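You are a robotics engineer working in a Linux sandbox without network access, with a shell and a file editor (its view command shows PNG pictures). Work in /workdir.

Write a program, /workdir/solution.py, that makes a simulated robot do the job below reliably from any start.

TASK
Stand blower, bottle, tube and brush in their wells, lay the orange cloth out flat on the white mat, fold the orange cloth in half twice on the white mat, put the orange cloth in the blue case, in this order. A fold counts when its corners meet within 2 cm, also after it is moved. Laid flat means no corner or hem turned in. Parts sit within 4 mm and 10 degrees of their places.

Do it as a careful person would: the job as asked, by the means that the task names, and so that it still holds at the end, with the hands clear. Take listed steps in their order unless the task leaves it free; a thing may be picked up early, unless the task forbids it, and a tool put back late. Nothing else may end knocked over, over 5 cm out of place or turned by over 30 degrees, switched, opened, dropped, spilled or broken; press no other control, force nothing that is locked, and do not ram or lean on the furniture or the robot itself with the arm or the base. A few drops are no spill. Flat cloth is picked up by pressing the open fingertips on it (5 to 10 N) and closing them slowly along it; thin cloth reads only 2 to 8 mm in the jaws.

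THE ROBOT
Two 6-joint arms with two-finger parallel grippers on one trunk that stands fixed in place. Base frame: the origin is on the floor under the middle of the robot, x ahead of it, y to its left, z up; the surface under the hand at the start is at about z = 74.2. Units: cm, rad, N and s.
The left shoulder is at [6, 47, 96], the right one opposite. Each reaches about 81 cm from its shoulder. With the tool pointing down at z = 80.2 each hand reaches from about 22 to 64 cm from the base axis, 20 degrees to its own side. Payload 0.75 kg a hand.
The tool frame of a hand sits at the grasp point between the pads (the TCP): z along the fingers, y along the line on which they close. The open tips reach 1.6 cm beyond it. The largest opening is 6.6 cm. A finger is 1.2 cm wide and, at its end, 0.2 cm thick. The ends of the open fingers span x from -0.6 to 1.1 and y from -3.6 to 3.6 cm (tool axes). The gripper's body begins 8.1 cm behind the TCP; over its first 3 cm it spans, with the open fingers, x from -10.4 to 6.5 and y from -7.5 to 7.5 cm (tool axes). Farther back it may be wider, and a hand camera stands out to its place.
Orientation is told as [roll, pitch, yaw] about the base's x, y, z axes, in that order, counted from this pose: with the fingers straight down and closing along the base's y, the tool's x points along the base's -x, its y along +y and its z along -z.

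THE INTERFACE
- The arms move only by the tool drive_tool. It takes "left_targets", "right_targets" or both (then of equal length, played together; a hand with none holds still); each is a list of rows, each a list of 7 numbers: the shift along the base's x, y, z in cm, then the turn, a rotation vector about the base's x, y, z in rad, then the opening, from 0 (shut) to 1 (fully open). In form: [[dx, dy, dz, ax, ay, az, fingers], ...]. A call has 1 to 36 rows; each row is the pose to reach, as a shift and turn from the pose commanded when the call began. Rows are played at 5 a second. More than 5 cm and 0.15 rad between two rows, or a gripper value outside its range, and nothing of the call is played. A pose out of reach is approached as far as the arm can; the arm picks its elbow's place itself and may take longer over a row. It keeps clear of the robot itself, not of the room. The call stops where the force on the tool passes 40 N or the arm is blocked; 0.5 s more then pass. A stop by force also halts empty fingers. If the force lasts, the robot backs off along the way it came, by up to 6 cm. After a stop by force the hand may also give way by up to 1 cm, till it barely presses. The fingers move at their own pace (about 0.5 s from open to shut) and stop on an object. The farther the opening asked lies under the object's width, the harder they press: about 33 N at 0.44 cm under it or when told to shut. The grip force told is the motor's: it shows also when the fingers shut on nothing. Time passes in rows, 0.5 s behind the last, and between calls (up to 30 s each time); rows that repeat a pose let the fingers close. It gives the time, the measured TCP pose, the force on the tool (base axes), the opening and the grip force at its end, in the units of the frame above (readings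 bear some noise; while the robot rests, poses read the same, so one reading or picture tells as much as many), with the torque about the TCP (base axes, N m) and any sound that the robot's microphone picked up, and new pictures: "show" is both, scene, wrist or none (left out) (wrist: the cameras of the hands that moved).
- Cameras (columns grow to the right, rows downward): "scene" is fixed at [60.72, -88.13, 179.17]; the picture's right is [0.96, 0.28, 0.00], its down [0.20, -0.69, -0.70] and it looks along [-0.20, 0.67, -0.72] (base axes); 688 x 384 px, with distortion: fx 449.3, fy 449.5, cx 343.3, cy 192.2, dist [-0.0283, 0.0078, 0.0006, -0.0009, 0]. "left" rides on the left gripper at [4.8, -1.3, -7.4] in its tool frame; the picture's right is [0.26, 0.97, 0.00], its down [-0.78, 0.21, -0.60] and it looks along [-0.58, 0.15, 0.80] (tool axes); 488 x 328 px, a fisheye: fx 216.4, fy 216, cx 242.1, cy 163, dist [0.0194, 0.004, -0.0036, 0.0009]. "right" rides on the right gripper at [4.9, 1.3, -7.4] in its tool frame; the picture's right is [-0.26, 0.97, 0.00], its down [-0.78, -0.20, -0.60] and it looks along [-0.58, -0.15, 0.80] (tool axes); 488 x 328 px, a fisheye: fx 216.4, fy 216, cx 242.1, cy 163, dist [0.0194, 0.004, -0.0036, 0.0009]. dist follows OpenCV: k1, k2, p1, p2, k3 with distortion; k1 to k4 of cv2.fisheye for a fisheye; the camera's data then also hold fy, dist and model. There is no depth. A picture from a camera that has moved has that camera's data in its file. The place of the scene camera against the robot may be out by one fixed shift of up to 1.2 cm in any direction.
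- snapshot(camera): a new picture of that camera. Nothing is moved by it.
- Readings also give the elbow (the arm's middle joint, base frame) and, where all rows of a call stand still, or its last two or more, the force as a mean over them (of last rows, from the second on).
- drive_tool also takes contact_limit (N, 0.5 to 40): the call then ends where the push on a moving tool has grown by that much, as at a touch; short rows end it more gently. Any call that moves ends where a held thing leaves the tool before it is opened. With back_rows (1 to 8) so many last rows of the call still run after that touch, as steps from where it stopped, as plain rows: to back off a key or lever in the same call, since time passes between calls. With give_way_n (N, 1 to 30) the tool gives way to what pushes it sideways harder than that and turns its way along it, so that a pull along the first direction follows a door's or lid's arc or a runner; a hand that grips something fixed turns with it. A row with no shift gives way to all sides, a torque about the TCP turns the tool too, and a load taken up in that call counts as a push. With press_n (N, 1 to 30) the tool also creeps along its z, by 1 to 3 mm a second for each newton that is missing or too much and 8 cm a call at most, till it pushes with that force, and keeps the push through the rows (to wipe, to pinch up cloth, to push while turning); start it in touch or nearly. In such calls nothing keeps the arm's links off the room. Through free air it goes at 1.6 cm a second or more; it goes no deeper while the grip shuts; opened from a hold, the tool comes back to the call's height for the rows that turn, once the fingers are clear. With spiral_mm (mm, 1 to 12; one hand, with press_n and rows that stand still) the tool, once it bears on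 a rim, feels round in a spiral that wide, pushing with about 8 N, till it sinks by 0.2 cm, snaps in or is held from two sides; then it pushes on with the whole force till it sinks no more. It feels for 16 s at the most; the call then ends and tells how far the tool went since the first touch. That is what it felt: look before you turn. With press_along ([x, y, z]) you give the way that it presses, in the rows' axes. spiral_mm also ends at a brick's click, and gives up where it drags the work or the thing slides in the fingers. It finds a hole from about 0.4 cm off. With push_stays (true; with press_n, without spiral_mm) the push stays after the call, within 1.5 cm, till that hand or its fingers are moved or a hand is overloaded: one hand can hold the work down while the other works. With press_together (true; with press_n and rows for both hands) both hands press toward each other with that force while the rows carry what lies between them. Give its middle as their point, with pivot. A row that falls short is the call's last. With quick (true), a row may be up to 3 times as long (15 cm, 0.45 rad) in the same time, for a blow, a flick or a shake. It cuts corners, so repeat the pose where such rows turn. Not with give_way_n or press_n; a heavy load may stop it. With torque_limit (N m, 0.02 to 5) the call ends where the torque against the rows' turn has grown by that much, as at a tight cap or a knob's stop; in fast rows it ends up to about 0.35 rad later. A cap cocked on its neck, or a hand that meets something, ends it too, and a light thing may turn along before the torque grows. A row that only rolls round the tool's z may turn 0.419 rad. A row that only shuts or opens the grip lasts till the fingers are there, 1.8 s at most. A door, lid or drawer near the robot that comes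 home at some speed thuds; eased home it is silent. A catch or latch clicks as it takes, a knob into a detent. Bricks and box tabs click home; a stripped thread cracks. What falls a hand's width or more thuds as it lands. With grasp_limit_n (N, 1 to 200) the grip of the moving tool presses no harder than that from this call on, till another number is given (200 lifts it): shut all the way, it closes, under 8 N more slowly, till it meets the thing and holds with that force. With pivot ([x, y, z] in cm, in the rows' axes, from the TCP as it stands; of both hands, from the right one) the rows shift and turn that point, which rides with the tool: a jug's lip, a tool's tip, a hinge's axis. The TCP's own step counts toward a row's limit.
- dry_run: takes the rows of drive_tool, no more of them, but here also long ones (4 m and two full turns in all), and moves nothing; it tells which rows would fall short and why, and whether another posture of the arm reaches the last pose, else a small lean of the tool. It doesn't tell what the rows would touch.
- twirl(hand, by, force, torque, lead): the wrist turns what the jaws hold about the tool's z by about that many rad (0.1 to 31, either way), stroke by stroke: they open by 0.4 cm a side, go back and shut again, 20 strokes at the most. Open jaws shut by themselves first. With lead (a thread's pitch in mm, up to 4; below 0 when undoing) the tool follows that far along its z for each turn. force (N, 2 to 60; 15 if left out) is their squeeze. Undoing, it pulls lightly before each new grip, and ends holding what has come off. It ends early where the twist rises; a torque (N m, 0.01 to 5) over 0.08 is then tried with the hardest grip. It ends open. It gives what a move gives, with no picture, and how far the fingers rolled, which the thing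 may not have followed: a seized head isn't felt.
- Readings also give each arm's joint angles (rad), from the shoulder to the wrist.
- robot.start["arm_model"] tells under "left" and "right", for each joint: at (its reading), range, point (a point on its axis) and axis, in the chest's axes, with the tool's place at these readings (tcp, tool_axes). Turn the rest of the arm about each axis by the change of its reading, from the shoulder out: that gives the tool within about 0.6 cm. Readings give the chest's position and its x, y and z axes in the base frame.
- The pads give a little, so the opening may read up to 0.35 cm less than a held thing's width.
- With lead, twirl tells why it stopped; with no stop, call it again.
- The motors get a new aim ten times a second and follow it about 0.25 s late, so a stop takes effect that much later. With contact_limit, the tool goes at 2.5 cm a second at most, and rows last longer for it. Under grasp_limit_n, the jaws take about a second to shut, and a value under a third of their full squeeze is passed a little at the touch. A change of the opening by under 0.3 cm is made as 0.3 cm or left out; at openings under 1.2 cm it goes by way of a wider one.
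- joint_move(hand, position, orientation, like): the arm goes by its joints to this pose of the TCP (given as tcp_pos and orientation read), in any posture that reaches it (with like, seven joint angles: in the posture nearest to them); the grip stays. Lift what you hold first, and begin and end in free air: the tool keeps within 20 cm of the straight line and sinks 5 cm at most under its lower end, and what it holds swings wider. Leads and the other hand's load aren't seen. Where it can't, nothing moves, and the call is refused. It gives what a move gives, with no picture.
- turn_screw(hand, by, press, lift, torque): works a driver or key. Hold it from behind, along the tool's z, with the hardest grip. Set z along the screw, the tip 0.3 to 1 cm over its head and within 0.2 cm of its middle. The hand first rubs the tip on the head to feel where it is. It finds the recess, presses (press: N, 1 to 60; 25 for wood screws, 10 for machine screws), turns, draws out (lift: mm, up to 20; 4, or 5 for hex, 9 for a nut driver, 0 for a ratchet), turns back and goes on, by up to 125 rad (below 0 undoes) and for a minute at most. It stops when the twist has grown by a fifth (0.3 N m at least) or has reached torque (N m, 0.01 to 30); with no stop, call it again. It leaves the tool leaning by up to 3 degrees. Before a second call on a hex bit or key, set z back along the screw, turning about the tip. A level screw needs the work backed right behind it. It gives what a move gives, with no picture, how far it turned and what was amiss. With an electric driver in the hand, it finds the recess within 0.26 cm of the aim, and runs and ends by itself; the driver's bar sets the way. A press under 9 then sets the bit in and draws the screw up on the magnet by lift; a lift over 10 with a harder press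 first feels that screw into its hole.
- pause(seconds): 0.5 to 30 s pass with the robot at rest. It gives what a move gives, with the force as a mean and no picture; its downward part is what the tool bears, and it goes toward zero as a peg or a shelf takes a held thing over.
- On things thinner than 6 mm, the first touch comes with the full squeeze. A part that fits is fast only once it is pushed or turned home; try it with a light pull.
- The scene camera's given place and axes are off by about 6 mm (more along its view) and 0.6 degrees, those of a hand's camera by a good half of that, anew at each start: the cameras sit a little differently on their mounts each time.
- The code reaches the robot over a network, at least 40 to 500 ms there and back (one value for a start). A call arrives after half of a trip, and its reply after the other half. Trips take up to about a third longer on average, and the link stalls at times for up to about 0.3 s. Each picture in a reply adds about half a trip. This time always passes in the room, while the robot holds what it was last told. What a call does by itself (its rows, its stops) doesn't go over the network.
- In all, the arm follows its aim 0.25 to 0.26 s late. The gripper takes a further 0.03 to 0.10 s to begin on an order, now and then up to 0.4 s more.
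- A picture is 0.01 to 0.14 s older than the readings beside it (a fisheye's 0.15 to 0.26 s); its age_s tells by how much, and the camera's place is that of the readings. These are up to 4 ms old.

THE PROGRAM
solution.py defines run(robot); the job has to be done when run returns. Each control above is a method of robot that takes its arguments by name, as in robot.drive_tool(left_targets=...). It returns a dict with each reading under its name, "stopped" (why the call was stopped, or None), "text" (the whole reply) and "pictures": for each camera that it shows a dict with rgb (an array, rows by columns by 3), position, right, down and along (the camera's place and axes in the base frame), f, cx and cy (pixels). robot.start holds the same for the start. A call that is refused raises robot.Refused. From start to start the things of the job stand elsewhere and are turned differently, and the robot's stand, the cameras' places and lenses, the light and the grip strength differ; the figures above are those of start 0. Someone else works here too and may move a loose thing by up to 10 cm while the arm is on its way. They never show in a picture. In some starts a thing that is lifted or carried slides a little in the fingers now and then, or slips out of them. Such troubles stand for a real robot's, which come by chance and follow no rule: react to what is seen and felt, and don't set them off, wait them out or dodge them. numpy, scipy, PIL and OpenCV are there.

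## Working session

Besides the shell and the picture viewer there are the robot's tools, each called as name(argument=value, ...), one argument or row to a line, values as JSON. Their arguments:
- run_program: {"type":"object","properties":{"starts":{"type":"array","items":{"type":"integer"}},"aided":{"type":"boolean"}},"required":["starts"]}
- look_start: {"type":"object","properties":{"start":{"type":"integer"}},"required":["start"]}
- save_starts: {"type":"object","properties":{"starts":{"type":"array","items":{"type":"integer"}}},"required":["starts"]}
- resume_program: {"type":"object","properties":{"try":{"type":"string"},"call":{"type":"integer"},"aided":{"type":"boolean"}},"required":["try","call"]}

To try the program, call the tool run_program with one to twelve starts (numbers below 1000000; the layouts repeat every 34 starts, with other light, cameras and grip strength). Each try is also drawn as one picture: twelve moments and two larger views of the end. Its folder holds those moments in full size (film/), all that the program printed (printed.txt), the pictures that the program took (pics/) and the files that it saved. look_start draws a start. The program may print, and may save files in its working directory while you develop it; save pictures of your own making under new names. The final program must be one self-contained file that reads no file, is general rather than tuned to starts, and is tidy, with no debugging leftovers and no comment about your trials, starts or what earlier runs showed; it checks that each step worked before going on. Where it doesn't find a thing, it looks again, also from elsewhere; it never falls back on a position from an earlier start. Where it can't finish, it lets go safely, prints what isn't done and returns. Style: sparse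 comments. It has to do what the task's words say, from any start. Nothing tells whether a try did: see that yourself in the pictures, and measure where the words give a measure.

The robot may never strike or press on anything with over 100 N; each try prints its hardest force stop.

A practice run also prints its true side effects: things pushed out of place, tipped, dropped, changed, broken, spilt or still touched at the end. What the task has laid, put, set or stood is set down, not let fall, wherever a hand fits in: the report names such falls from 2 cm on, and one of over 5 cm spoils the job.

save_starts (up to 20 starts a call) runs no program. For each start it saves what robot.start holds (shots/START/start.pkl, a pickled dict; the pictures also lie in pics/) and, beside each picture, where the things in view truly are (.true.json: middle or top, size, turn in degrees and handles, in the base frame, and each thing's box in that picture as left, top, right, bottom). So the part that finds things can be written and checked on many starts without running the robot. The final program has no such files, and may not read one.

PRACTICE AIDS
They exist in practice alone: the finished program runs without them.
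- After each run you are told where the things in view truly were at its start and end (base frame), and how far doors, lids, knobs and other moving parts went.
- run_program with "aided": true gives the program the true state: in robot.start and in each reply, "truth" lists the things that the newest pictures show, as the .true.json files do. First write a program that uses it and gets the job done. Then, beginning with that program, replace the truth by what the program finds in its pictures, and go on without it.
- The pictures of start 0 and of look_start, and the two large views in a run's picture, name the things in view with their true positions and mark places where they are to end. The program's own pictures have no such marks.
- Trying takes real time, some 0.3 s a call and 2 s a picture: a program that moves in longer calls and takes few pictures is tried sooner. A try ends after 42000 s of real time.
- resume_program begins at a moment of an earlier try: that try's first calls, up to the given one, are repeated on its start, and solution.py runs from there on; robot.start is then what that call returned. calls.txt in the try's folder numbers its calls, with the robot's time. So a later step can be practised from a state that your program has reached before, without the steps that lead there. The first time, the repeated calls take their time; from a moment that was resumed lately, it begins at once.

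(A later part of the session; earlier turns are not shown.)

```bash
cd /workdir && cat runs/089_start3/log.txt | cut -c1-230; echo ------; cat runs/087_start3/log.txt | cut -c1-230; cat t5.py; sed -n 125,215p dev.py | cut -c1-260
```

```text
SEEN 0 VARIANT {}
SEEN 0 666.5 area 852 True (1.0, 75.1) 0:0.91*3 1:0.74*0 2:0.76*1 3:0.76*2
  down [ 0.05 -0.25  0.42 74.42 10.4 ] [-0.    0.01  0.01 74.36  7.7 ]
  closing None [(0.25, 16.8), (0.25, 17.0)]
  pinched mid [46.04  5.83] 0:(12.7 -15.2 0.2) 1:(13.0 14.4 0.5) 2:(-13.0 15.1 0.4) 3:(-12.9 -14.4 0.1) pairs [29.6  26.01 29.5  25.61 39.73 38.74] [(0.25, 17.1), (0.25, 17.3)] top 76.3
  hang mid [24.89  5.11] 0:(0.7 -14.9 3.4) 1:(0.4 14.4 3.9) 2:(-1.5 14.8 4.0) 3:(0.4 -14.4 4.1) pairs [29.31  1.93 29.16  0.91 29.69 28.8 ] [(0.25, 17.0), (0.25, 17.0)] top 92.8
  down mid [31.84  4.98] 0:(0.3 -15.1 0.1) 1:(0.1 14.7 0.1) 2:(-0.4 15.0 0.4) 3:(0.1 -14.5 0.1) pairs [29.8   0.66 29.51  0.67 30.11 29.2 ] [(0.25, 17.1), (0.25, 16.6)] top 76.9
SEEN 1 698.0 area 433 True (0.5, 75.8) 0:0.66*0 1:0.80 2:0.81 3:0.83*2
half mid [31.82  5.01] 0:(0.4 -15.1 0.1) 1:(0.1 14.7 0.1) 2:(-0.5 14.9 0.4) 3:(0.1 -14.4 0.1) pairs [29.8   0.73 29.41  0.76 30.11 29.1 ] [] top 75.8
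  down [ 0.06 -0.22 -0.46 74.62 13.5 ]
 half    0:(0.4 -15.0 0.1) 1:(-0.0 14.5 0.1) 2:(-0.5 14.8 0.5) 3:(0.1 -14.3 0.1) max 29.8 [6.35, 6.55] top 75.7
 ridge   0:(0.5 -13.0 0.1) 1:(-0.2 12.3 0.1) 2:(-0.7 12.6 0.6) 3:(0.3 -12.0 0.1) max 25.6 [2.7, 6.55] top 77.1
 shut 0.42 [0.07 0.14 0.94]
 shut    0:(0.7 -12.7 0.1) 1:(-0.1 12.0 0.1) 2:(-0.8 12.0 0.4) 3:(0.3 -11.3 0.1) max 24.7 [2.7, 0.42] top 77.4
NEAR arms -0.53 body second_fold lift_off move
NEAR arms 0.27 body second_fold go move
  down [ 0.01  0.04  0.03 74.39 10.3 ]
STOP 38 stopped in row 5 (left hand): the held thing left the tool; the commanded pose is now the measured one
  closing stopped in row 5 (left hand): the held thing left the tool; the commanded pose is now the measured one [(0.85, 0.0)]
  closing None [(0.45, 25.2)]
  pinched mid [31.94  4.31] 0:(0.7 -12.7 0.1) 1:(-0.0 12.0 0.1) 2:(-0.6 12.0 0.5) 3:(0.1 -11.2 0.1) pairs [24.61  0.72 23.21  1.52 24.64 23.2 ] [(0.45, 25.5), (0.42, 31.9)] top 77.4
 hang    0:(2.0 -1.2 3.6) 1:(-1.0 -0.0 5.1) 2:(-2.1 1.6 5.1) 3:(1.1 -0.4 5.2) max 5.1 [0.33, 0.42] top 94.3
 down    0:(1.7 -1.2 0.1) 1:(-1.1 0.7 0.1) 2:(-1.4 1.5 0.1) 3:(0.8 -1.0 0.5) max 4.1 [0.33, 0.42] top 81.9
  down [  0.07  -0.11 -25.05  74.61   3.5 ]
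 ironed  0:(1.9 -1.7 0.1) 1:(-1.2 1.0 0.0) 2:(-1.6 2.0 0.3) 3:(0.9 -1.4 0.2) max 5.1 [0.0, 0.42] top 81.8
 free    0:(1.8 -1.9 0.1) 1:(-1.2 1.3 0.1) 2:(-1.5 2.2 0.2) 3:(0.9 -1.6 0.4) max 5.2 [0.0, 2.02] top 77.7
free mid [30.57 13.68] 0:(2.5 -0.5 0.1) 1:(-1.7 0.4 0.1) 2:(-2.5 1.0 0.2) 3:(1.6 -0.8 0.4) pairs [4.3  1.   4.48 0.99 5.22 3.52] [(0.0, 26.1)] top 77.7
SEEN 2 789.5 area 232 True (0.29, 77.7) 0:0.59 1:0.15 2:0.85 3:0.65*2
   sides [16.47 14.86 14.99 14.97] [0.25 1.53 0.61 0.14] 0.94 pairs [4.3  1.   4.48 0.99 5.22 3.52] own [[33.2, 13.1, 74.3], [29.0, 14.0, 74.3], [28.2, 14.6, 74.4], [32.3, 12.8, 74.6]] open 0.29 top 77.7
  down [ 0.1   0.16  2.46 74.52  7.4 ]
  closing None [(0.35, 9.7)]
  pinched mid [30.12 13.46] 0:(2.5 -0.1 0.1) 1:(-1.8 0.1 0.1) 2:(-2.2 0.4 0.2) 3:(1.6 -0.4 0.3) pairs [4.3  0.51 3.88 0.97 4.73 3.44] [(0.35, 10.4)] top 77.6
  pinch mid [30.12 13.46] 0:(2.5 -0.1 0.1) 1:(-1.8 0.1 0.1) 2:(-2.2 0.4 0.2) 3:(1.6 -0.4 0.3) pairs [4.3  0.51 3.88 0.97 4.73 3.44] [(0.35, 10.4)] top 77.6
  case off [-0.25 -0.18 -0.05]
  dragged mid [28.44 -5.97] 0:(2.5 1.6 0.1) 1:(-1.7 -0.6 0.1) 2:(-2.1 -0.1 0.5) 3:(1.5 -1.0 0.6) pairs [4.74 0.75 3.71 2.83 4.92 3.26] [(0.35, 9.0)] top 86.3
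  over mid [ 28.09 -20.09] 0:(2.2 1.2 0.3) 1:(-1.5 -0.5 0.3) 2:(-1.7 -0.0 0.6) 3:(1.0 -0.8 0.3) pairs [4.07 0.54 2.81 2.33 4.12 2.52] [(0.35, 9.1)] top 84.4
stowed mid [ 27.82 -21.67] 0:(2.2 1.2 0.3) 1:(-1.5 -0.5 0.3) 2:(-1.6 -0.1 0.6) 3:(1.0 -0.7 0.3) pairs [4.07 0.51 2.69 2.25 4.03 2.51] [] top 77.0
SEEN 3 847.4 area 244 False (0.28, 77.0) 0:0.89 1:0.25 2:0.00 3:0.19 4:0.65*2
   sides [14.74 15.73 17.63 14.79] [ 0.1  -0.21  2.6  -0.08] 1.21 pairs [4.07 0.51 2.69 2.25 4.03 2.51] own [[30.1, -20.5, 74.5], [26.4, -22.2, 74.5], [26.3, -21.8, 74.8], [28.9, -22.4, 74.5]] open 0.28 top 77.0
------
SEEN 0 VARIANT {'slant': 0.6, 'end': [4, 4]}
SEEN 0 666.5 area 852 True (1.0, 75.1) 0:0.92*3 1:0.64*0 2:0.78*1 3:0.62*2
  down [ 0.24 -0.17  0.86 74.42 14.1 ] [ 0.14  0.17 -0.51 74.33  9.1 ]
  down [ 0.04  0.05 -0.35 74.37  8.1 ] [ 0.22  0.07 -0.36 74.36  6.4 ]
  closing None [(0.25, 16.5), (0.23, 17.1)]
  pinched mid [46.29  5.78] 0:(12.9 -15.1 0.2) 1:(13.1 14.4 0.5) 2:(-13.1 15.1 0.4) 3:(-12.9 -14.3 0.1) pairs [29.5  26.21 29.4  25.81 39.85 38.73] [(0.25, 16.9), (0.23, 16.5)] top 76.0
  hang mid [30.02 -1.89] 0:(9.1 -11.8 2.7) 1:(-7.9 12.0 3.1) 2:(-9.7 11.2 3.3) 3:(8.6 -11.6 3.4) pairs [29.25  1.98 29.24  0.88 29.71 28.8 ] [(0.25, 16.0), (0.23, 16.4)] top 92.0
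  down mid [37.52  2.56] 0:(9.8 -11.7 0.1) 1:(-8.7 11.7 0.1) 2:(-9.6 11.7 0.4) 3:(8.6 -11.7 0.1) pairs [29.83  0.95 29.65  1.2  30.4  29.1 ] [(0.25, 16.4), (0.23, 16.5)] top 77.0
SEEN 1 703.2 area 419 True (0.51, 75.6) 0:0.89*0 1:0.87 2:0.86 3:0.15*1
55.37 True 2.13 True 1.05
  down [-0.2  -0.18 -0.01 74.5  13.5 ]
 ridge 2.73 -0.22 [ 1.53 -2.35 -2.49  1.47]
 shut 0.4 [2.37 0.02 0.99] [ 2.59 -3.51 -3.95  3.15]
  down [ 0.21 -0.08 -0.39 74.37  9.6 ]
  closing None [(0.35, 11.1)]
  pinched mid [37.19  2.03] 0:(6.9 -9.5 0.1) 1:(-6.5 9.3 0.1) 2:(-6.7 8.9 0.5) 3:(6.3 -8.8 0.3) pairs [23.09  0.6  21.96  0.94 22.88 22.17] [(0.35, 11.9), (0.4, 33.4)] top 77.7
pinched  0:(-0.4 -11.7 0.1) 1:(0.6 11.3 0.1) 2:(0.2 11.2 0.5) 3:(-0.4 -10.8 0.3) max 23.1 [0.35, 0.4] top 77.7
hang     0:(0.1 -0.7 3.8) 1:(0.3 -0.2 4.4) 2:(-0.5 1.8 4.8) 3:(0.1 -0.9 5.4) max 2.8 [0.35, 0.4] top 93.3
touch    0:(-0.1 -0.3 0.1) 1:(0.4 0.6 0.1) 2:(-0.5 2.1 0.1) 3:(0.1 -2.4 0.7) max 4.6 [0.35, 0.4] top 87.8
down     0:(0.3 0.5 0.1) 1:(0.2 0.4 0.2) 2:(-0.5 0.2 0.4) 3:(-0.0 -1.1 0.1) max 1.7 [0.38, 0.4] top 78.1
A free   0:(0.3 0.5 0.1) 1:(0.2 0.4 0.2) 2:(-0.5 0.1 0.4) 3:(-0.0 -1.0 0.1) max 1.6 [1.35, 0.4] top 78.1
 gap 3.24 4.46
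landed   0:(0.4 0.6 0.1) 1:(0.2 0.4 0.2) 2:(-0.5 0.0 0.5) 3:(-0.0 -1.0 0.1) max 1.7 [0.0, 0.4] top 78.1
ironed   0:(0.4 0.5 0.0) 1:(0.2 0.4 0.1) 2:(-0.5 0.3 0.2) 3:(-0.0 -1.2 0.1) max 1.7 [0.0, 0.4] top 78.1
[ 2.1 -3.1  2.5] [-0.5  2.1  2.4]
free     0:(0.3 0.5 0.4) 1:(-0.1 0.1 0.7) 2:(-0.3 0.5 1.6) 3:(0.1 -1.2 1.0) max 1.9 [0.0, 1.3] top 86.1
SEEN 2 792.5 area 206 True (0.26, 77.3) 0:0.73 1:0.95 2:0.65 3:0.47*1
   sides [14.72 14.55 14.62 13.61] [0.42 0.36 0.63 0.21] 0.15 pairs [0.55 0.41 1.61 1.99 0.9  1.62] own [[31.1, 3.0, 74.3], [30.9, 2.5, 74.4], [30.7, 2.3, 74.7], [31.7, 1.1, 74.3]] open 0.26 top 77.3
corners mid [30.99  2.28] 0:(0.0 0.8 0.1) 1:(-0.2 0.3 0.2) 2:(-0.4 0.1 0.5) 3:(0.6 -1.1 0.1) pairs [0.55 0.41 1.61 1.99 0.9  1.62] [] top 77.3
from lib import *
c=restore(Job,None,'/workdir/runs/029_start3/packed'); c.misses=0
class O:
    def __init__(s,centre,yaw=0):
        s.centre=centre; s.vertices=[]; s.yw=yaw
        for k in range(4):
            v=object.__new__(Vertex); v.outward=heading(yaw+(k-1.5)*np.pi/2); v.point=centre+21*v.outward; v.angle=np.pi/2
            v.ways=[heading(bearing(v.outward)+a) for a in (2.356,-2.356)]; s.vertices.append(v)
    def depth(s,p): return [14.9-np.abs((p-s.centre)@rot(UP*s.yw))[:2].max()]
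m0=c.mat.centre.copy(); p0=c.case.place.copy(); f0=[i.foot.copy() for i in c.items]
def at(m):
    c.mat=Mat(m,0); d=c.mat.centre-m0; c.case=Case(*(p0+[d[0],d[1],0]))
    for i,f in zip(c.items,f0): i.foot=f+d
MATS=((38.5,1),(38.5,6),(38.5,11),(43.5,1),(43.5,6),(48.5,1),(53.5,1))
if __name__=='__main__':
  for m in MATS:
    at(m)
    for off in ((2,0),(-3,0),(-3,-4),(-3,4)):
        o=O(c.mat.point(*off)); out=[]
        for k,name in enumerate(('right','far','left','near')):
            for a,b in ((k,(k+1)%4),((k+1)%4,k)):
                p=c.lay_plan(o,o.vertices[a],o.vertices[b])
                if p: out.append(f"{name}(L{a} {[g.rank for g in p[0].values()]} w{p[2]:.0f})")
        print(m,off,*out)
        log('  pressed',[a.tip-at(a,0)[0] for a in goals],forces(c),r['stopped'],r['t'])
        if all(z0[a]-a.tip[2]<0.08 and k or a.tip[2]<z+.35 for a in goals): break
    r=c.call('drive_tool',**{a.name+'_targets':[[*map(float,-keep*s*goals[a][3]/2*heading(goals[a][1])),0,0,0,float(a.grip*(1-s))] for s in np.r_[np.linspace(0,1,rows+1)[1:],1]] for a in goals},press_n=force,press_along=[0,0,-1])
    for a in goals: a.grip=0; a.play[1:3]=1
    log('  closed',[a.tip for a in goals],forces(c),r['stopped'],[a.opening for a in goals],r['t'],ct(c))
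def overview(e,tag=''):
    c=e.c
    c.move({a:[(c.mat.point(-10,a.side*15,24),attitude(-a.side*.9,-.1))] for a in c.arms},{a:1 for a in c.arms}); e.snap(None,*c.arms,tag=tag)
def slope(a): return np.degrees(a.pose[1][2,1])
def press(c,arms,rows,force):
    return c.call('drive_tool',**{a.name+'_targets':rows[a] for a in arms},press_n=force,press_along=[0,0,-1])
def pinch3(c,a,p,cl,w,force=4,bias=0,fix=True,rows=7):
    def pose(h):
        A=attitude(cl-np.pi/2); A=rot(A[:,0]*-np.radians(bias))@A; return at_height(p,MAT_Z+h)-A@TIP,A
    c.go(a,pose(4),grip=w/6.6); c.go(a,pose(.8),step=1.5); s=[slope(a)]
    for k in range(4):
        z0=a.tip[2]; press(c,[a],{a:[[0]*6+[a.grip]]*4},force); s.append(slope(a))
        if z0-a.tip[2]<0.08 and k or a.tip[2]<MAT_Z+.35: break
    for k in range(3 if fix else 0):
        if abs(slope(a)-bias)<.25: break
        R=a.pose[1]; turn=R[:,0]*np.radians(slope(a)-bias)*np.sign(-R[2,2]); shift=R@TIP-rot(turn)@R@TIP
        press(c,[a],{a:[[*map(float,shift),*map(float,turn),a.grip]]*3},force); s.append(slope(a))
    o0=np.array(truth(c,'cloth')['own_corners']); t0=c.reading['t']; z=a.tip[2]; f=c.reading[a.name+'_contact_force']; tq=c.reading[a.name+'_torque']
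    r=press(c,[a],{a:[[0]*6+[float(a.grip*(1-s))] for s in np.r_[np.linspace(0,1,rows+1)[1:],1]]},force); a.grip=0; a.play[1:3]=1
    o1=np.array(truth(c,'cloth')['own_corners'])
    log(a.name,'w',w,'F',force,'slopes',np.array(s),round(slope(a),2),'z',round(z,2),f,tq,'OPEN',a.opening,'dt',round(r['t']-t0,1),'moved',((o1-o0)@heading(cl)))
def unpinch(c,a,w,force=3):
    press(c,[a],{a:[[0]*6+[float(w/6.6*s)] for s in np.r_[np.linspace(0,1,5)[1:],1]]},force); a.grip=w/6.6
    c.go(a,(a.pose[0]+4*UP,a.pose[1]))
def tr(c,item,foot):
    t=truth(c,item.name)
    if not t or not hasattr(c,'off'): return ''
    return f"T{(np.array(t['centre'])+c.off-foot-UP*item.top/2)} {t['tilt']}"
import traceback
def record(cls,robot,body):
    c=cls(robot) if isinstance(cls,type) else cls; c0=Rig.look; shots=[]
    def look(self,arm):
        v=c0(self,arm); v.truth=self.reading.get('truth'); v.t=self.reading['t']; shots.append(v); return v
    Rig.look=look
    call0=Rig.call; n=[0]
    def call(self,tool,**k):
        r=call0(self,tool,**k); n[0]+=1
        m=truth(self,'mat')
        if m and self.mat is not None and hasattr(self,'calibrated') and not hasattr(self,'off'): self.off=self.mat.centre-m['top']
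        if r.get('stopped') and 'contact_limit' not in k: log('STOP',n[0],r['stopped'])
        return r
    Rig.call=call; Rig.ncalls=n
    f0=Rig.follow
    def follow(self,paths,*a,**k):
        if len(getattr(self,'packed',[]))==4:
            B=self.obstacles(); who=[f.name for f in traceback.extract_stack()[-5:-1]]
            if self.right in paths:
                g=min((norm((p+HAND_BALLS[:,:3]@R.T)[:,None]-B[:,:3])-HAND_BALLS[:,3:]-B[:,3]).min() for p,R in paths[self.right])
                if g<2: log('NEAR items',float(g),*who)
            N=len(next(iter(paths.values()))); P={a:paths.get(a,[a.pose]*N) for a in self.arms}
            g=min(arms_gap({a:P[a][i] for a in P}) for i in range(N))
            if g<.5: log('NEAR arms',float(g),*who)
        return f0(self,paths,*a,**k)
    Rig.follow=follow
    try: body(c)
    except Exception as ex:
        log('FAILED',c.reading['t'],traceback.format_exc()[-600:]); print('FAILED',repr(ex))
    dump(shots,'shots')
def overlay(v,it,f,axis=UP,h=None,size=380):
    R=axes_about(axis); P,O,C=it.outline((v.p-f)@R); P=f+P@R.T; ok,px,n=v.edges(P,O@R.T,C,3); uv=v.project(P)
    m=(uv.max(0)+uv.min(0))/2; h=h or max(25,np.ptp(uv,axis=0).max()*.6); S=size/2/h
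    im=cv2.warpAffine(v.rgb,np.array([[S,0,-S*(m[0]-h)],[0,S,-S*(m[1]-h)]],float),(size,size),flags=cv2.INTER_CUBIC)
    for u,o,p in zip(uv,ok,px):
        cv2.circle(im,tuple(map(int,(u-m+h)*S)),1,(0,0,255) if o else (255,0,0),-1)
        if o: cv2.circle(im,tuple(map(int,(p-m+h)*S)),1,(255,255,0),-1)
    return im
NOTES=[]
def note(c,o):
    t=truth(c,'cloth'); own=np.array(t['own_corners'])+getattr(c,'off',0) if t else None
    NOTES.append(dict(views=o.views,centre=o.centre,own=own,t=c.reading['t'],open=t and t['lies_open'],top=t and t['top_z'],mat=c.mat))
    dump(NOTES[-1],'note%02d'%(len(NOTES)-1))
    log('SEEN',len(NOTES)-1,c.reading['t'],'area',round(o.area),o.whole,t and (t['lies_open'],t['top_z']),
        ' '.join(f"{i}:{v.score:.2f}"+('*%d'%norm(own-v.point).argmin() if t and norm(own-v.point).min()<1.2 else '') for i,v in enumerate(o.vertices)))
def draw_note(n,k=0,size=420,half=27,o=None,label=''):
    o=o or Outline(n['views'],n['centre']); g=Grid(o.centre,half,2*half/size); v=o.views[k]
    im=np.nan_to_num(g.draw(v,v.rgb.astype(np.float32),MAT_Z+.1)).clip(0,255).astype(np.uint8)[::-1,::-1].copy()
    px=lambda p: tuple(int(x) for x in (size-g.cell(p))[::-1])
    for p in o.points[::3]: cv2.circle(im,px(p),0,(0,0,255),-1)
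    for i,x in enumerate(o.vertices):
        cv2.putText(im,f'{i}:{x.score:.1f}',tuple(np.add(px(x.point+2.2*x.outward),(-14,4)).tolist()),0,.42,(0,0,160),1)
    if n['own'] is not None:
        for i,p in enumerate(n['own']): cv2.circle(im,px(p),5,(0,255,255),1)
    cv2.putText(im,f"{label} {n['open']}",(4,16),0,.55,(255,0,255),2)
    return im
SNAPS=[]
def snap(c,tag,*arms):
```

```bash
cd /workdir && ls runs/089_start3 runs/089_start3/pics | head -80; tail -62 runs/089_start3/calls.txt | cut -c1-250
```

```text
runs/089_start3:
calls.txt
film
film.png
log.txt
note00.pkl
note01.pkl
note02.pkl
note03.pkl
pics
printed.txt
sheet.png
shots.pkl
solution.py

runs/089_start3/pics:
438_right.json
438_right.png
440_left.json
440_left.png
441_right.json
441_right.png
443_left.json
443_left.png
444_right.json
444_right.png
455_left.json
455_left.png
456_right.json
456_right.png
460_left.json
460_left.png
470_right.json
470_right.png
483_scene.json
483_scene.png
484_right.json
484_right.png
487_right.json
487_right.png
496_right.json
496_right.png
501_left.json
501_left.png
502_right.json
502_right.png
506_right.json
506_right.png
512_scene.json
512_scene.png
513_right.json
513_right.png
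515_scene.json
515_scene.png
523_right.json
523_right.png
526_right.json
526_right.png
529_right.json
529_right.png
532_right.json
532_right.png
418 727.2 s pause
419 727.3 s snapshot
420 729.2 s drive_tool
421 730.8 s drive_tool
422 732.2 s drive_tool
423 733.6 s drive_tool
424 735.0 s drive_tool
425 736.3 s drive_tool
426 739.0 s drive_tool
427 742.6 s drive_tool
428 744.2 s pause
429 747.2 s drive_tool
430 751.4 s drive_tool
431 751.5 s snapshot
432 751.6 s snapshot
433 753.9 s drive_tool
434 756.2 s drive_tool
435 756.2 s snapshot
436 762.9 s drive_tool
437 766.1 s drive_tool
438 768.7 s drive_tool
439 770.3 s drive_tool
440 771.5 s drive_tool
441 772.9 s drive_tool
442 774.3 s drive_tool
443 776.7 s drive_tool
444 776.8 s snapshot
445 778.4 s drive_tool
446 781.8 s drive_tool
447 783.6 s drive_tool
448 789.5 s drive_tool
449 789.7 s snapshot
450 790.0 s snapshot
451 793.9 s drive_tool
452 797.3 s drive_tool
453 797.4 s snapshot
454 799.2 s drive_tool
455 800.4 s drive_tool
456 801.8 s drive_tool
457 803.9 s drive_tool
458 805.5 s pause
459 805.6 s snapshot
460 805.8 s snapshot
461 808.0 s drive_tool
462 808.1 s snapshot
463 812.8 s drive_tool
464 816.4 s drive_tool
465 818.6 s drive_tool
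466 824.8 s drive_tool
467 827.8 s drive_tool
468 828.8 s drive_tool
469 832.6 s drive_tool
470 832.7 s snapshot
471 833.7 s drive_tool
472 837.4 s drive_tool
473 837.5 s snapshot
474 838.8 s drive_tool
475 842.9 s drive_tool
476 842.9 s snapshot
477 844.0 s drive_tool
478 847.4 s drive_tool
479 847.5 s snapshot
```

```bash
cd /workdir && cat > t8.py <<'E'
from lib import *
import sys
S=load('runs/'+sys.argv[1]+'/shots')
for v in S:
    p,R=v.tool; print(round(v.t,1),v.opening,p+R@TIP,R[:,2],R[:,1],v.q)
E
python3 t8.py 089_start3; python3 t8.py 087_start3; python3 both.py 089_start3 >/dev/null
```

```text
666.5 6.6 [ 47.01  25.39 103.57] [-0.   -0.24 -0.97] [ 1. -0. -0.] [ 0.39  0.29  1.23  0.23  1.53 -1.15]
666.5 6.35 [ 47.14 -13.2  101.53] [-0.02  0.23 -0.97] [-1.   -0.01  0.02] [ 0.61  0.61  0.79  0.17  1.67 -1.02]
669.3 6.6 [46.04 18.43 84.29] [-0.01  0.   -1.  ] [ 1.   -0.02 -0.01] [ 0.62  0.6   1.37  0.01  1.18 -0.94]
669.3 6.35 [46.   -6.9  84.43] [ 0. -0. -1.] [-1.    0.02 -0.  ] [ 0.79  0.93  0.75 -0.04  1.5  -0.84]
698.0 6.6 [40.73 20.77 98.71] [ 0.   -0.24 -0.97] [1. 0. 0.] [ 0.55  0.17  1.56  0.22  1.28 -1.03]
698.0 6.55 [ 40.58 -10.51  98.71] [ 0.01  0.25 -0.97] [-1.    0.   -0.01] [ 0.74  0.41  1.21  0.14  1.39 -0.94]
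706.3 6.6 [36.47  4.99 84.29] [-0.29  0.01 -0.96] [0.   1.   0.01] [0.85 0.87 0.91 0.22 1.56 0.86]
727.2 0.42 [33.4   4.83 75.14] [ 0.65 -0.   -0.76] [ 0.  1. -0.] [ 1.31  1.    1.13 -0.89  1.04  1.7 ]
751.4 0.42 [27.27 17.61 91.41] [ 0.54  0.42 -0.73] [-0.56  0.82  0.06] [ 1.39  0.88  0.81 -0.64  0.97  0.97]
756.2 0.42 [35.42  5.62 79.74] [ 0.35  0.62 -0.71] [-0.52  0.75  0.4 ] [1.05 0.69 1.63 0.03 0.08 0.45]
776.7 0.42 [35.15  5.69 79.67] [ 0.35  0.62 -0.71] [-0.52  0.75  0.4 ] [1.06 0.69 1.63 0.07 0.08 0.41]
789.5 6.6 [41.82 19.46 92.98] [-0.01 -0.23 -0.97] [ 1.    0.01 -0.01] [ 0.56  0.28  1.6   0.23  1.14 -1.05]
789.5 6.6 [41.66 -5.08 93.49] [-0.01  0.24 -0.97] [-1.    0.    0.01] [ 0.8   0.63  1.03  0.14  1.37 -0.88]
797.3 6.6 [40.    4.21 84.13] [ 0.28  0.1  -0.95] [-0.36  0.93 -0.01] [ 1.05  0.93  0.81 -0.25  1.23  0.65]
805.5 0.35 [39.99  6.64 74.68] [ 0.28  0.14 -0.95] [-0.34  0.94  0.04] [ 1.06  1.13  0.72 -0.24  1.08  0.71]
832.6 6.6 [ 37.12 -30.21  86.36] [-0.07 -0.14 -0.99] [-0.92  0.4   0.01] [ 0.55  0.27  1.85 -0.13  1.19 -0.66]
837.4 6.6 [ 34.42 -28.7   86.46] [-0.14 -0.   -0.99] [ 0.04  1.   -0.01] [0.53 0.22 1.92 0.04 1.17 0.44]
842.9 6.6 [ 37.03 -29.48  86.3 ] [-0.03 -0.15 -0.99] [-0.99  0.13  0.01] [ 0.58  0.26  1.87 -0.16  1.16 -0.88]
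847.4 6.6 [ 34.06 -28.65  86.65] [-0.14 -0.04 -0.99] [-0.25  0.97 -0.  ] [0.55 0.22 1.92 0.   1.19 0.2 ]
666.5 6.6 [ 47.    25.35 103.58] [-0.   -0.24 -0.97] [ 1. -0. -0.] [ 0.39  0.29  1.22  0.23  1.53 -1.15]
666.5 6.35 [ 47.21 -13.19 101.52] [-0.02  0.23 -0.97] [-1.   -0.01  0.02] [ 0.61  0.62  0.77  0.16  1.68 -1.02]
669.2 6.6 [45.94 18.49 84.3 ] [-0.01  0.   -1.  ] [ 1.   -0.01 -0.01] [ 0.62  0.59  1.38  0.01  1.17 -0.93]
669.2 6.35 [45.97 -6.8  84.41] [ 0.  0. -1.] [-1.    0.01 -0.  ] [ 0.79  0.93  0.75 -0.04  1.5  -0.85]
703.2 6.58 [44.89 22.89 98.31] [-0.01 -0.24 -0.97] [ 1.    0.   -0.01] [ 0.46  0.27  1.44  0.23  1.33 -1.12]
703.2 6.6 [44.7  -8.77 99.02] [ 0.01  0.23 -0.97] [-1.    0.   -0.01] [ 0.72  0.61  0.88  0.13  1.54 -0.93]
712.8 6.58 [41.83  5.94 84.31] [-0.24 -0.17 -0.96] [-0.61  0.79  0.01] [0.74 0.84 0.96 0.29 1.41 1.37]
728.5 4.5 [39.29  3.35 74.93] [ 0.51  0.39 -0.77] [-0.61  0.79 -0.  ] [ 1.07  0.83  1.49 -1.05  0.35  1.23]
732.7 0.4 [39.53  3.57 75.16] [ 0.51  0.4  -0.76] [-0.62  0.79 -0.01] [ 1.07  0.83  1.48 -1.05  0.35  1.21]
736.3 6.6 [47.16  9.36 84.76] [ 0.   -0.01 -1.  ] [-0.61  0.79 -0.01] [0.73 0.83 0.92 0.01 1.37 1.42]
757.0 0.4 [28.25 17.49 90.85] [ 0.51  0.39 -0.77] [-0.61  0.79 -0.  ] [ 1.37  0.94  0.68 -0.55  1.06  0.78]
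763.6 0.4 [41.78  0.45 75.94] [ 0.33  0.64 -0.7 ] [-0.56  0.73  0.4 ] [ 0.86  0.77  1.64  1.81  0.22 -1.52]
777.4 0.4 [41.62  0.56 75.95] [ 0.33  0.64 -0.7 ] [-0.56  0.72  0.4 ] [ 0.86  0.77  1.64  1.81  0.22 -1.51]
789.7 6.6 [42.81 21.21 93.13] [-0.02 -0.23 -0.97] [ 1.    0.   -0.02] [ 0.52  0.29  1.59  0.23  1.17 -1.1 ]
789.7 6.4 [42.51 -3.33 93.47] [-0.01  0.23 -0.97] [-1.    0.    0.01] [ 0.81  0.72  0.87  0.13  1.44 -0.85]
792.5 6.6 [41.87 10.67 93.41] [-0.   -0.24 -0.97] [ 1.   -0.01 -0.  ] [ 0.72  0.45  1.33  0.2   1.21 -0.88]
792.5 6.4 [ 41.37 -13.85  93.22] [ 0.    0.24 -0.97] [-1.  0. -0.] [ 0.67  0.39  1.43  0.17  1.22 -1.04]
797.4 6.4 [27.61 -2.7  78.29] [ 0.36  0.44 -0.83] [-0.78  0.62 -0.01] [ 1.18  0.5   1.97 -1.07  0.23  1.17]
```

View /workdir/v/a.png

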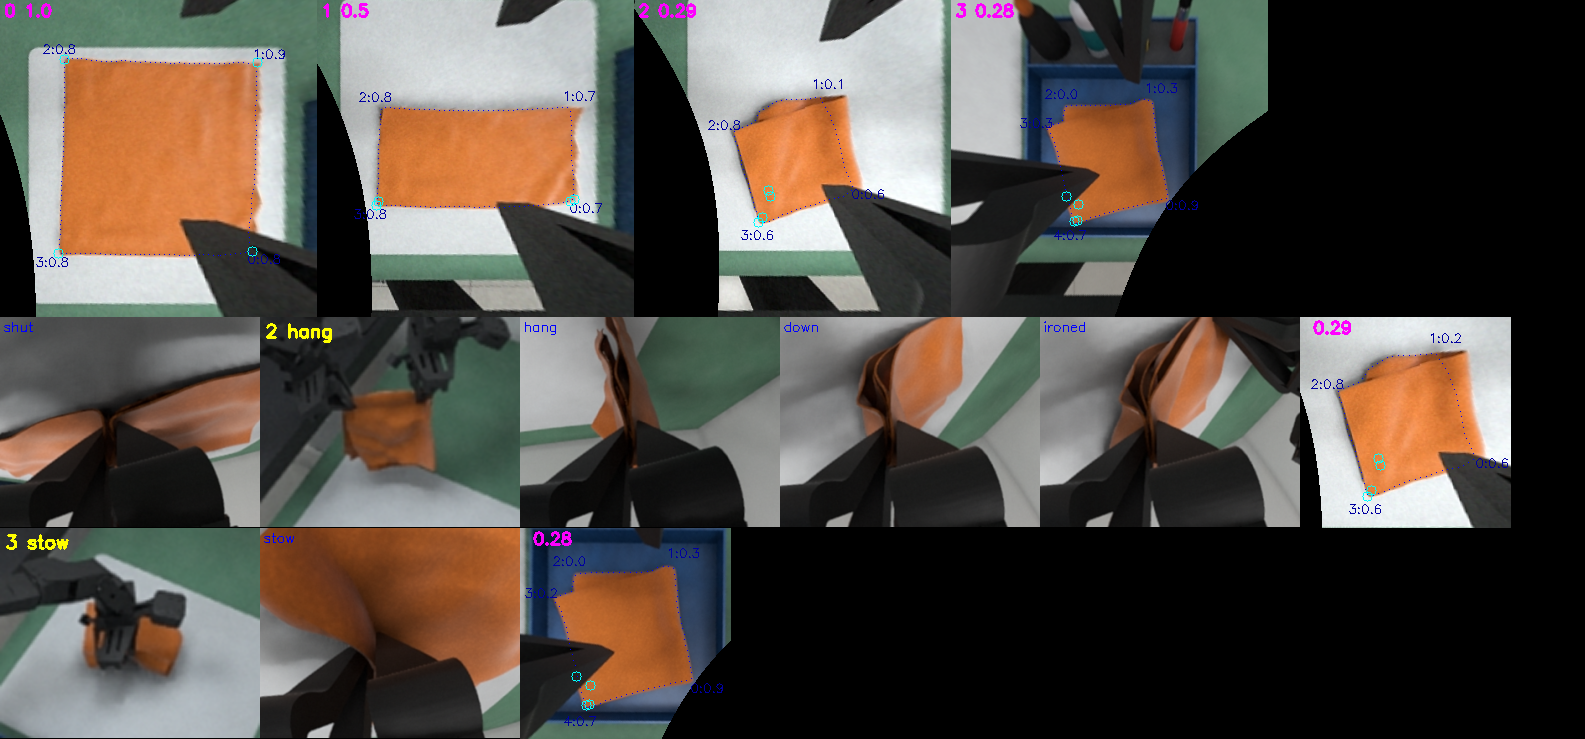

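```bash
cd /workdir && for d in runs/07[3-9]* runs/08[0-7]*; do echo "== $d $(grep -o 'VARIANT.*' $d/log.txt)"; for e in e4[0-7].py; do if tail -n $(wc -l < $e) $d/solution.py | diff -q - $e >/dev/null; then echo "   = $e"; fi; done; grep "^ ridge\|^ shut\|^hang \|^down \|^free \|FAILED" $d/log.txt | cut -c1-170; done; cat e43.py | head -30 | cut -c1-240; cat e44.py | head -24 | cut -c1-240
```

```text
== runs/073_start3 VARIANT {'at': 'near', 'sq': 15, 'hold': 20}
== runs/074_start3 VARIANT {'at': 'near', 'sq': 200, 'hold': 20}
   = e42.py
== runs/075_start3 VARIANT {'at': 'near', 'sq': 3, 'hold': 1}
   = e42.py
== runs/076_start3 VARIANT {'at': 'near', 'sq': 0, 'to': 0.7, 'hold': 1}
   = e42.py
== runs/077_start3 VARIANT {'far': [-1], 'flip': 1}
down mid [41.54  5.66] 0:(14.6 -15.1 0.1) 1:(14.6 14.7 0.8) 2:(-14.5 11.3 0.1) 3:(-14.6 -10.9 0.1) pairs [29.81 29.31 22.2  29.6  39.36 38.84] [(0.25, 17.2), (0.25, 17.5)
== runs/078_start3 VARIANT {'far': [1], 'flip': -1}
down mid [39.29  5.56] 0:(-10.7 -11.8 0.8) 1:(-9.9 12.1 0.8) 2:(11.0 14.6 0.1) 3:(9.6 -14.9 1.2) pairs [23.91 21.06 29.55 20.54 34.18 33.31] [(0.25, 16.8), (0.23, 17.1)] 
== runs/079_start3 VARIANT {'far': 1}
FAILED 688.8 Traceback (most recent call last):
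== runs/080_start3 VARIANT {'far': -1}
FAILED 666.5 Traceback (most recent call last):
== runs/081_start3 VARIANT {'far': 1}
   = e43.py
== runs/082_start3 VARIANT {'seq': [[1, 0.3, 1.4], [-1, 1.4, 0.3], [1, 2.2, 0.8], [-1, 0.8, 2.2]]}
   = e44.py
down mid [45.94  5.86] 0:(14.7 -11.8 0.1) 1:(12.0 13.0 0.1) 2:(-14.8 13.6 0.4) 3:(-11.8 -14.8 0.1) pairs [24.95 26.81 28.57 26.57 38.93 36.53] [(0.2, 16.6), (0.23, 16.4)]
down mid [40.77  6.51] 0:(13.8 -12.9 0.1) 1:(14.3 12.8 0.3) 2:(-14.7 9.9 0.1) 3:(-13.5 -9.7 0.1) pairs [25.71 29.15 19.54 27.5  36.5  35.7 ] [(0.2, 17.0), (0.25, 16.8)] t
== runs/083_start3 VARIANT {'in': 2, 'seq': [[1, 0.3, 1.4], [-1, 1.4, 0.3], [1, 2.2, 0.8], [-1, 0.8, 2.2]]}
   = e44.py
down mid [45.87  5.08] 0:(14.0 -9.6 0.1) 1:(14.2 10.2 0.7) 2:(-14.8 14.6 0.4) 3:(-13.5 -15.1 0.1) pairs [19.81 29.33 29.73 28.04 37.62 37.52] [(0.25, 14.1), (0.23, 12.4)]
down mid [40.27  4.91] 0:(12.6 -15.8 0.2) 1:(14.9 13.5 0.7) 2:(-14.1 10.1 0.2) 3:(-13.5 -7.8 0.1) pairs [29.29 29.2  17.81 27.3  37.13 35.45] [(0.2, 16.5), (0.25, 16.9)] 
down mid [46.14  6.88] 0:(13.5 -8.6 0.1) 1:(14.0 8.7 0.1) 2:(-14.6 14.2 0.1) 3:(-13.0 -14.2 0.1) pairs [17.3  29.03 28.45 27.09 36.19 35.33] [(0.25, 18.1), (0.25, 17.6)] 
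== runs/084_start3 VARIANT {'in': 2, 'out': 2, 'seq': [[1, 0.7, 1.4], [-1, 1.4, 0.7], [1, 0.7, 0.7], [-1, 0.7, 0.7]]}
   = e44.py
down mid [45.84  5.51] 0:(12.9 -9.2 1.3) 1:(14.0 9.9 0.1) 2:(-14.9 14.2 0.3) 3:(-12.2 -15.1 0.1) pairs [19.17 29.22 29.42 25.81 36.35 36.21] [(0.25, 17.2), (0.23, 16.6)] 
down mid [40.14  6.33] 0:(12.6 -13.1 0.8) 1:(14.6 13.9 0.3) 2:(-14.1 8.6 0.3) 3:(-13.2 -9.5 0.1) pairs [27.08 29.19 18.12 26.16 34.41 36.41] [(0.2, 16.6), (0.25, 17.5)] t
down mid [46.07  7.03] 0:(14.2 -5.9 0.1) 1:(14.4 5.8 0.4) 2:(-14.7 11.6 0.1) 3:(-14.0 -11.6 0.2) pairs [11.71 29.67 23.21 28.77 33.79 33.31] [(0.25, 17.9), (0.17, 16.6)] 
down mid [41.29  6.78] 0:(13.5 -11.9 0.1) 1:(11.7 11.2 0.2) 2:(-14.0 8.7 0.2) 3:(-11.2 -7.9 0.0) pairs [23.17 25.82 16.84 25.02 34.36 29.82] [(0.25, 17.5), (0.25, 16.1)] 
== runs/085_start3 VARIANT {'in': 2, 'unpinch': 4.0, 'rate': 1.5, 'seq': [[1, 0.7, 1.4], [-1, 1.4, 0.7], [1, 0.7, 0.7], [-1, 0.7, 0.7]]}
   = e44.py
down mid [45.69  5.61] 0:(12.8 -9.2 1.3) 1:(14.0 10.0 0.1) 2:(-14.7 14.3 0.3) 3:(-12.1 -15.0 0.1) pairs [19.27 29.04 29.52 25.59 36.25 36.14] [(0.25, 17.6), (0.23, 17.5)]
down mid [40.54  6.01] 0:(13.4 -15.2 1.1) 1:(14.0 13.9 0.3) 2:(-14.8 8.9 0.1) 3:(-12.5 -7.5 0.1) pairs [29.22 29.15 16.55 27.04 37.03 34.13] [(0.23, 16.9), (0.25, 16.8)] 
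down mid [47.17  6.93] 0:(12.5 -9.7 0.4) 1:(12.7 8.0 0.1) 2:(-11.4 14.2 0.4) 3:(-13.9 -12.6 0.1) pairs [17.7  24.89 26.92 26.56 33.8  33.64] [(0.2, 16.8), (0.23, 17.3)] t
== runs/086_start3 VARIANT {'slant': 0.6, 'end': [4, 4]}
   = e45.py
 ridge 2.95 -0.29 [ 1.44 -2.14 -2.26  1.66]
 shut 0.2 [ 1.86 -0.14  2.57] [ 1.43 -2.14 -2.26  1.72] [-0.55 -0.5  -0.34 -0.44]
hang     0:(-0.9 -2.3 4.6) 1:(1.7 1.2 4.2) 2:(0.5 3.0 5.0) 3:(-1.3 -2.0 6.5) max 5.5 [0.3, 0.2] top 93.6
down     0:(-1.0 -0.8 0.4) 1:(1.8 2.0 0.1) 2:(0.9 1.6 0.4) 3:(-1.7 -2.8 1.0) max 6.0 [0.3, 0.2] top 79.0
free     0:(-1.0 -0.9 0.4) 1:(1.9 2.0 0.1) 2:(0.8 1.7 0.4) 3:(-1.7 -2.8 1.0) max 6.1 [1.35, 1.3] top 78.3
== runs/087_start3 VARIANT {'slant': 0.6, 'end': [4, 4]}
   = e46.py
 ridge 2.73 -0.22 [ 1.53 -2.35 -2.49  1.47]
 shut 0.4 [2.37 0.02 0.99] [ 2.59 -3.51 -3.95  3.15]
hang     0:(0.1 -0.7 3.8) 1:(0.3 -0.2 4.4) 2:(-0.5 1.8 4.8) 3:(0.1 -0.9 5.4) max 2.8 [0.35, 0.4] top 93.3
down     0:(0.3 0.5 0.1) 1:(0.2 0.4 0.2) 2:(-0.5 0.2 0.4) 3:(-0.0 -1.1 0.1) max 1.7 [0.38, 0.4] top 78.1
free     0:(0.3 0.5 0.4) 1:(-0.1 0.1 0.7) 2:(-0.3 0.5 1.6) 3:(0.1 -1.2 1.0) max 1.9 [0.0, 1.3] top 86.1
def hem(c,o,far,flip):
    a,b=[max(o.vertices,key=lambda v:(v.point-o.centre)@[far,s,0]) for s in (1,-1)]
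    g,t,way=c.lay_plan(o,a,b); c.lay(g,t,way*flip,True); return top(c,'flip' if flip<0 else 'laid')
def tuck(c,o,far):
    q=o.quad(); ends=(q[2],q[1]) if far>0 else (q[3],q[0]); G={}
    for a,e in zip(c.arms[:1],ends): G[a]=next(g for f in (0,np.pi) if c.can_take(a,g:=Grip(e+[-far*3,-a.side*6.5,0],np.pi/2+f,5,np.array([0,-a.side*2.5,0]))))
    G=dict(list(G.items())[:1]); c.pinch(G,6)
    c.draw({a:[(g.point+g.drift+[far*x,a.side*y,z],g.closing) for x,y,z in ((-3,-2,7),(-3,-3,3.5),(0,0,1.2))] for a,g in G.items()},step=1.2)
    c.fingers(dict.fromkeys(G,.4),grasp_limit_n=200); c.lift_off(G); return top(c,'tuck')
def run(robot):
    e=Exp(robot,'/workdir/runs/029_start3/packed'); V.update(popq()); log('SEEN 0 VARIANT',V)
    def body(c):
        c.cloth_at=c.mat.point(2,0); o=c.see_cloth(); far=V['far']
        o=tuck(c,o,-far); c.smooth(o); o=top(c,'smooth')
        o=hem(c,o,far,-1); c.smooth(o,[far]); o=top(c,'smooth')
        o=hem(c,o,far,1); c.smooth(o); o=top(c,'smooth'); c.square_up(o); top(c,'square')
    record(e.c,robot,body)
def HOOK(c,tag):
    if tag=='down': hands(c,tag); rel(c,'down')
def run(robot):
    e=Exp(robot,'/workdir/runs/029_start3/packed'); V.update(popq()); log('SEEN 0 VARIANT',V); log('VAR',V)
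    def body(c):
        c.cloth_at=c.mat.point(2,0); o=c.see_cloth()
        for far,l,r in V['seq']:
            V.update(left=l,right=r)
            a,b=[max(o.vertices,key=lambda v:(v.point-o.centre)@[far,s,0]) for s in (1,-1)]
            g,t,way=c.lay_plan(o,a,b); log('lay',far,l,r,[x.rank for x in g.values()])
            try: c.lay(g,t,way,True)
            except Lost as ex: log('LOST',ex); c.drop_safely()
            o=top(c,'laid')
    record(e.c,robot,body)
```

```bash
cd /workdir && cp -r src src_bak8 && python3 - <<'E'
s=open('src/g_fold.py').read()
a=s.index('    def iron(self'); b=s.index('    def in_case(')
new='''    def second_fold(self, outline):
        """The left hand pushes both layers up into a ridge and holds it for the right one, then takes its other end."""
        left, right = self.arms
        near_right, far_right, far_left, near_left = outline.quad()
        hems, fold = (near_left + near_right) / 2, (far_left + far_right) / 2
        if not (grips := self.middle_grips(hems, fold)):
            raise OutOfReach("the cloth's middle is out of reach")
        ridge, end = grips
        inward, back = unit(fold - hems), heading(ridge.closing)
        self.hover({left: end})
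        relu(self, " half", inward)  #D
        for grip, gap in ((end, V.get("tent", 1.3)), (ridge, V.get("stop", 2.7))):
            self.touch_down({left: grip}, 9)
            self.bear_down({left: [(np.zeros(3), width / FULL_OPEN) for width in np.r_[np.linspace(grip.width, gap, 7)[1:], gap]]}, 9, grasp_limit_n=200)
            relu(self, " ridge", inward); wide(self, "ridge", left)  #D
            if grip is end:
                self.fingers({left: 0.55})
                self.lift_off([left])
                self.go(left, (ridge.pose[0] + 6 * UP, ridge.pose[1]), grip=1.0)
                wide(self, "tent", left)  #D
        self.take_by_flanks(hems + 2.2 * inward + (left.tip - ridge.point) @ back * back, inward)
        self.go(left, (left.pose[0] + UP + 0.5 * inward, left.pose[1]), step=0.8)
        self.go(left, (left.pose[0] + 4 * UP + 3 * inward, left.pose[1]), (end.pose[0] + 5 * UP, end.pose[1]), grip=1.0, step=1.5)
        wide(self, "over", left)  #D
        if V.get("flank", 1):
            self.lower(left, end.pose, (2, V.get("h", 0.8)))
            self.fingers({left: 0.0}, rows=6, grasp_limit_n=200)
            self.call("pause", seconds=0.5)
        else:
            self.pinch({left: end}, press=7, squeeze=200)
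        relu(self, " end", inward); wide(self, "end", left)  #D
        first, span = at_height(left.tip, MAT_Z), at_height(right.tip - left.tip + 0.3 * inward, 0.0)
        turn = rot(UP * (self.mat.yaw + SLANT - bearing(inward)))
        self.draw({left: [(first + 16 * UP, ridge.closing)], right: [(first + span + 16 * UP, ridge.closing)]}, step=1.5, leans={right: 0.7 * inward})
        relu(self, " up", inward)  #D
        self.lay_quarter(turn @ span, turn @ inward, turn @ back)

    def lay_quarter(self, span, inward, back):
        end = self.mat.point(*np.clip(self.mat.local(QUARTER_AT), (-1, -4), (9, 4)))
        self.cloth_at, leans = end + span / 2 + 6 * back, {self.right: 0.7 * inward}

        def along(*places, **options):
            self.draw({arm: [(point + way * back + z * UP, bearing(back)) for way, z in places] for arm, point in zip(self.arms, (end, end + span))},
                      step=1.5, leans=leans, **options)

        along((22, 17), rest=4)
        relu(self, " hang", inward); wide(self, "hang", self.right)  #D
        along((20.5, 14), (16, 11), (6, 4.2), (0, 1.2))
        relu(self, " down", inward); wide(self, "down", self.right); log([(a.tip[2] - MAT_Z, a.q[4]) for a in self.arms])  #D
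        self.release(dict.fromkeys(self.arms, -4.5 * back), leans)
        relu(self, " free", inward)  #D

'''
s=s[:a]+new+s[b:]
s=s.replace('(fold - 2.2 * inward, 5.0)','(fold - 2.2 * inward, 6.5)').replace('SLANT = 0.6','SLANT = 0.5')
open('src/g_fold.py','w').write(s)
E
cat > e48.py <<'E'
def run(robot):
    e=Exp(robot,'/workdir/runs/029_start3/packed'); V.update(popq()); log('SEEN 0 VARIANT',V)
    def show(c):
        o=seen(c,27); SNAPS.append(draw_note(NOTES[-1],0,210,14,o)); sheet(SNAPS,'sheet.png',10,.62); return o
    def body(c):
        c.cloth_at=c.mat.point(2,0); c.first_fold(c.see_cloth()); ol=c.see_cloth(32)
        try: c.second_fold(ol)
        except Lost as ex: log('LOST',ex); c.drop_safely()
        o=show(c)
        if V.get('stow'): c.stow(o); rel(c,'stowed'); show(c)
    record(e.c,robot,body)
E
./build.sh e48.py; echo '[{},{"stop":2.0,"tent":2.0}]' > queue.json
```

```text
(no output)
```

resume_program(
  try="045_start3",
  call=388,
  aided=true,
)

```text
start 3: the program ran to its end; ended at 787 s after 59 calls; force stops 0; side effects: none; picture: runs/090_start3/film.png
truly, at the start (base frame, cm): black air blower middle [65.7, 27.0, 79.4], turned -166.0 degrees; white spray bottle middle [56.9, 35.1, 79.1], turned 154.0 degrees; yellow swab tube middle [44.6, 55.5, 78.2], turned 93.0 degrees; red keyboard brush middle [54.5, 29.1, 78.6], turned -87.0 degrees; orange cloth middle [31.4, 35.8, 75.7], its own corners [[27.6, 35.3, 74.1], [34.2, 29.2, 74.1], [34.2, 30.2, 76.7], [34.9, 48.3, 74.2]], 24% lying open; white mat top [43.5, 6.0, 74.2], turned -90.0 degrees; blue case top [37.0, -27.5, 74.4], turned -90.0 degrees; blue case middle [40.2, -27.5, 75.5], turned -90.0 degrees
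truly, at the end (base frame, cm): black air blower middle [51.3, -19.9, 79.8], turned 75.0 degrees; white spray bottle middle [51.5, -26.3, 79.5], turned 95.0 degrees; yellow swab tube middle [51.3, -31.6, 78.6], turned 29.0 degrees; red keyboard brush middle [51.4, -36.6, 79.0], turned -137.0 degrees; orange cloth middle [41.4, 6.6, 74.6], its own corners [[32.0, 10.4, 74.3], [31.4, 8.1, 74.3], [31.3, 6.1, 74.6], [32.4, 8.1, 74.4]], 29% lying open; white mat top [43.5, 6.0, 74.2], turned -90.0 degrees; blue case top [36.8, -27.9, 74.4], turned -90.0 degrees; blue case middle [40.0, -27.9, 75.5], turned -90.0 degrees
```

resume_program(
  try="045_start3",
  call=388,
  aided=true,
)

```text
start 3: the program ran to its end; ended at 786 s after 59 calls; force stops 0; side effects: none; picture: runs/091_start3/film.png
truly, at the start (base frame, cm): black air blower middle [65.7, 27.0, 79.4], turned -166.0 degrees; white spray bottle middle [56.9, 35.1, 79.1], turned 154.0 degrees; yellow swab tube middle [44.6, 55.5, 78.2], turned 93.0 degrees; red keyboard brush middle [54.5, 29.1, 78.6], turned -87.0 degrees; orange cloth middle [31.4, 35.8, 75.7], its own corners [[27.6, 35.3, 74.1], [34.2, 29.2, 74.1], [34.2, 30.2, 76.7], [34.9, 48.3, 74.2]], 24% lying open; white mat top [43.5, 6.0, 74.2], turned -90.0 degrees; blue case top [37.0, -27.5, 74.4], turned -90.0 degrees; blue case middle [40.2, -27.5, 75.5], turned -90.0 degrees
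truly, at the end (base frame, cm): black air blower middle [51.3, -19.9, 79.8], turned 75.0 degrees; white spray bottle middle [51.5, -26.3, 79.5], turned 95.0 degrees; yellow swab tube middle [51.3, -31.6, 78.6], turned 29.0 degrees; red keyboard brush middle [51.4, -36.6, 79.0], turned -137.0 degrees; orange cloth middle [41.8, 6.4, 74.7], its own corners [[32.6, 9.9, 74.3], [31.9, 8.9, 74.3], [31.6, 8.0, 75.0], [32.8, 7.8, 74.4]], 28% lying open; white mat top [43.5, 6.0, 74.2], turned -90.0 degrees; blue case top [36.8, -27.9, 74.4], turned -90.0 degrees; blue case middle [40.0, -27.9, 75.5], turned -90.0 degrees
```

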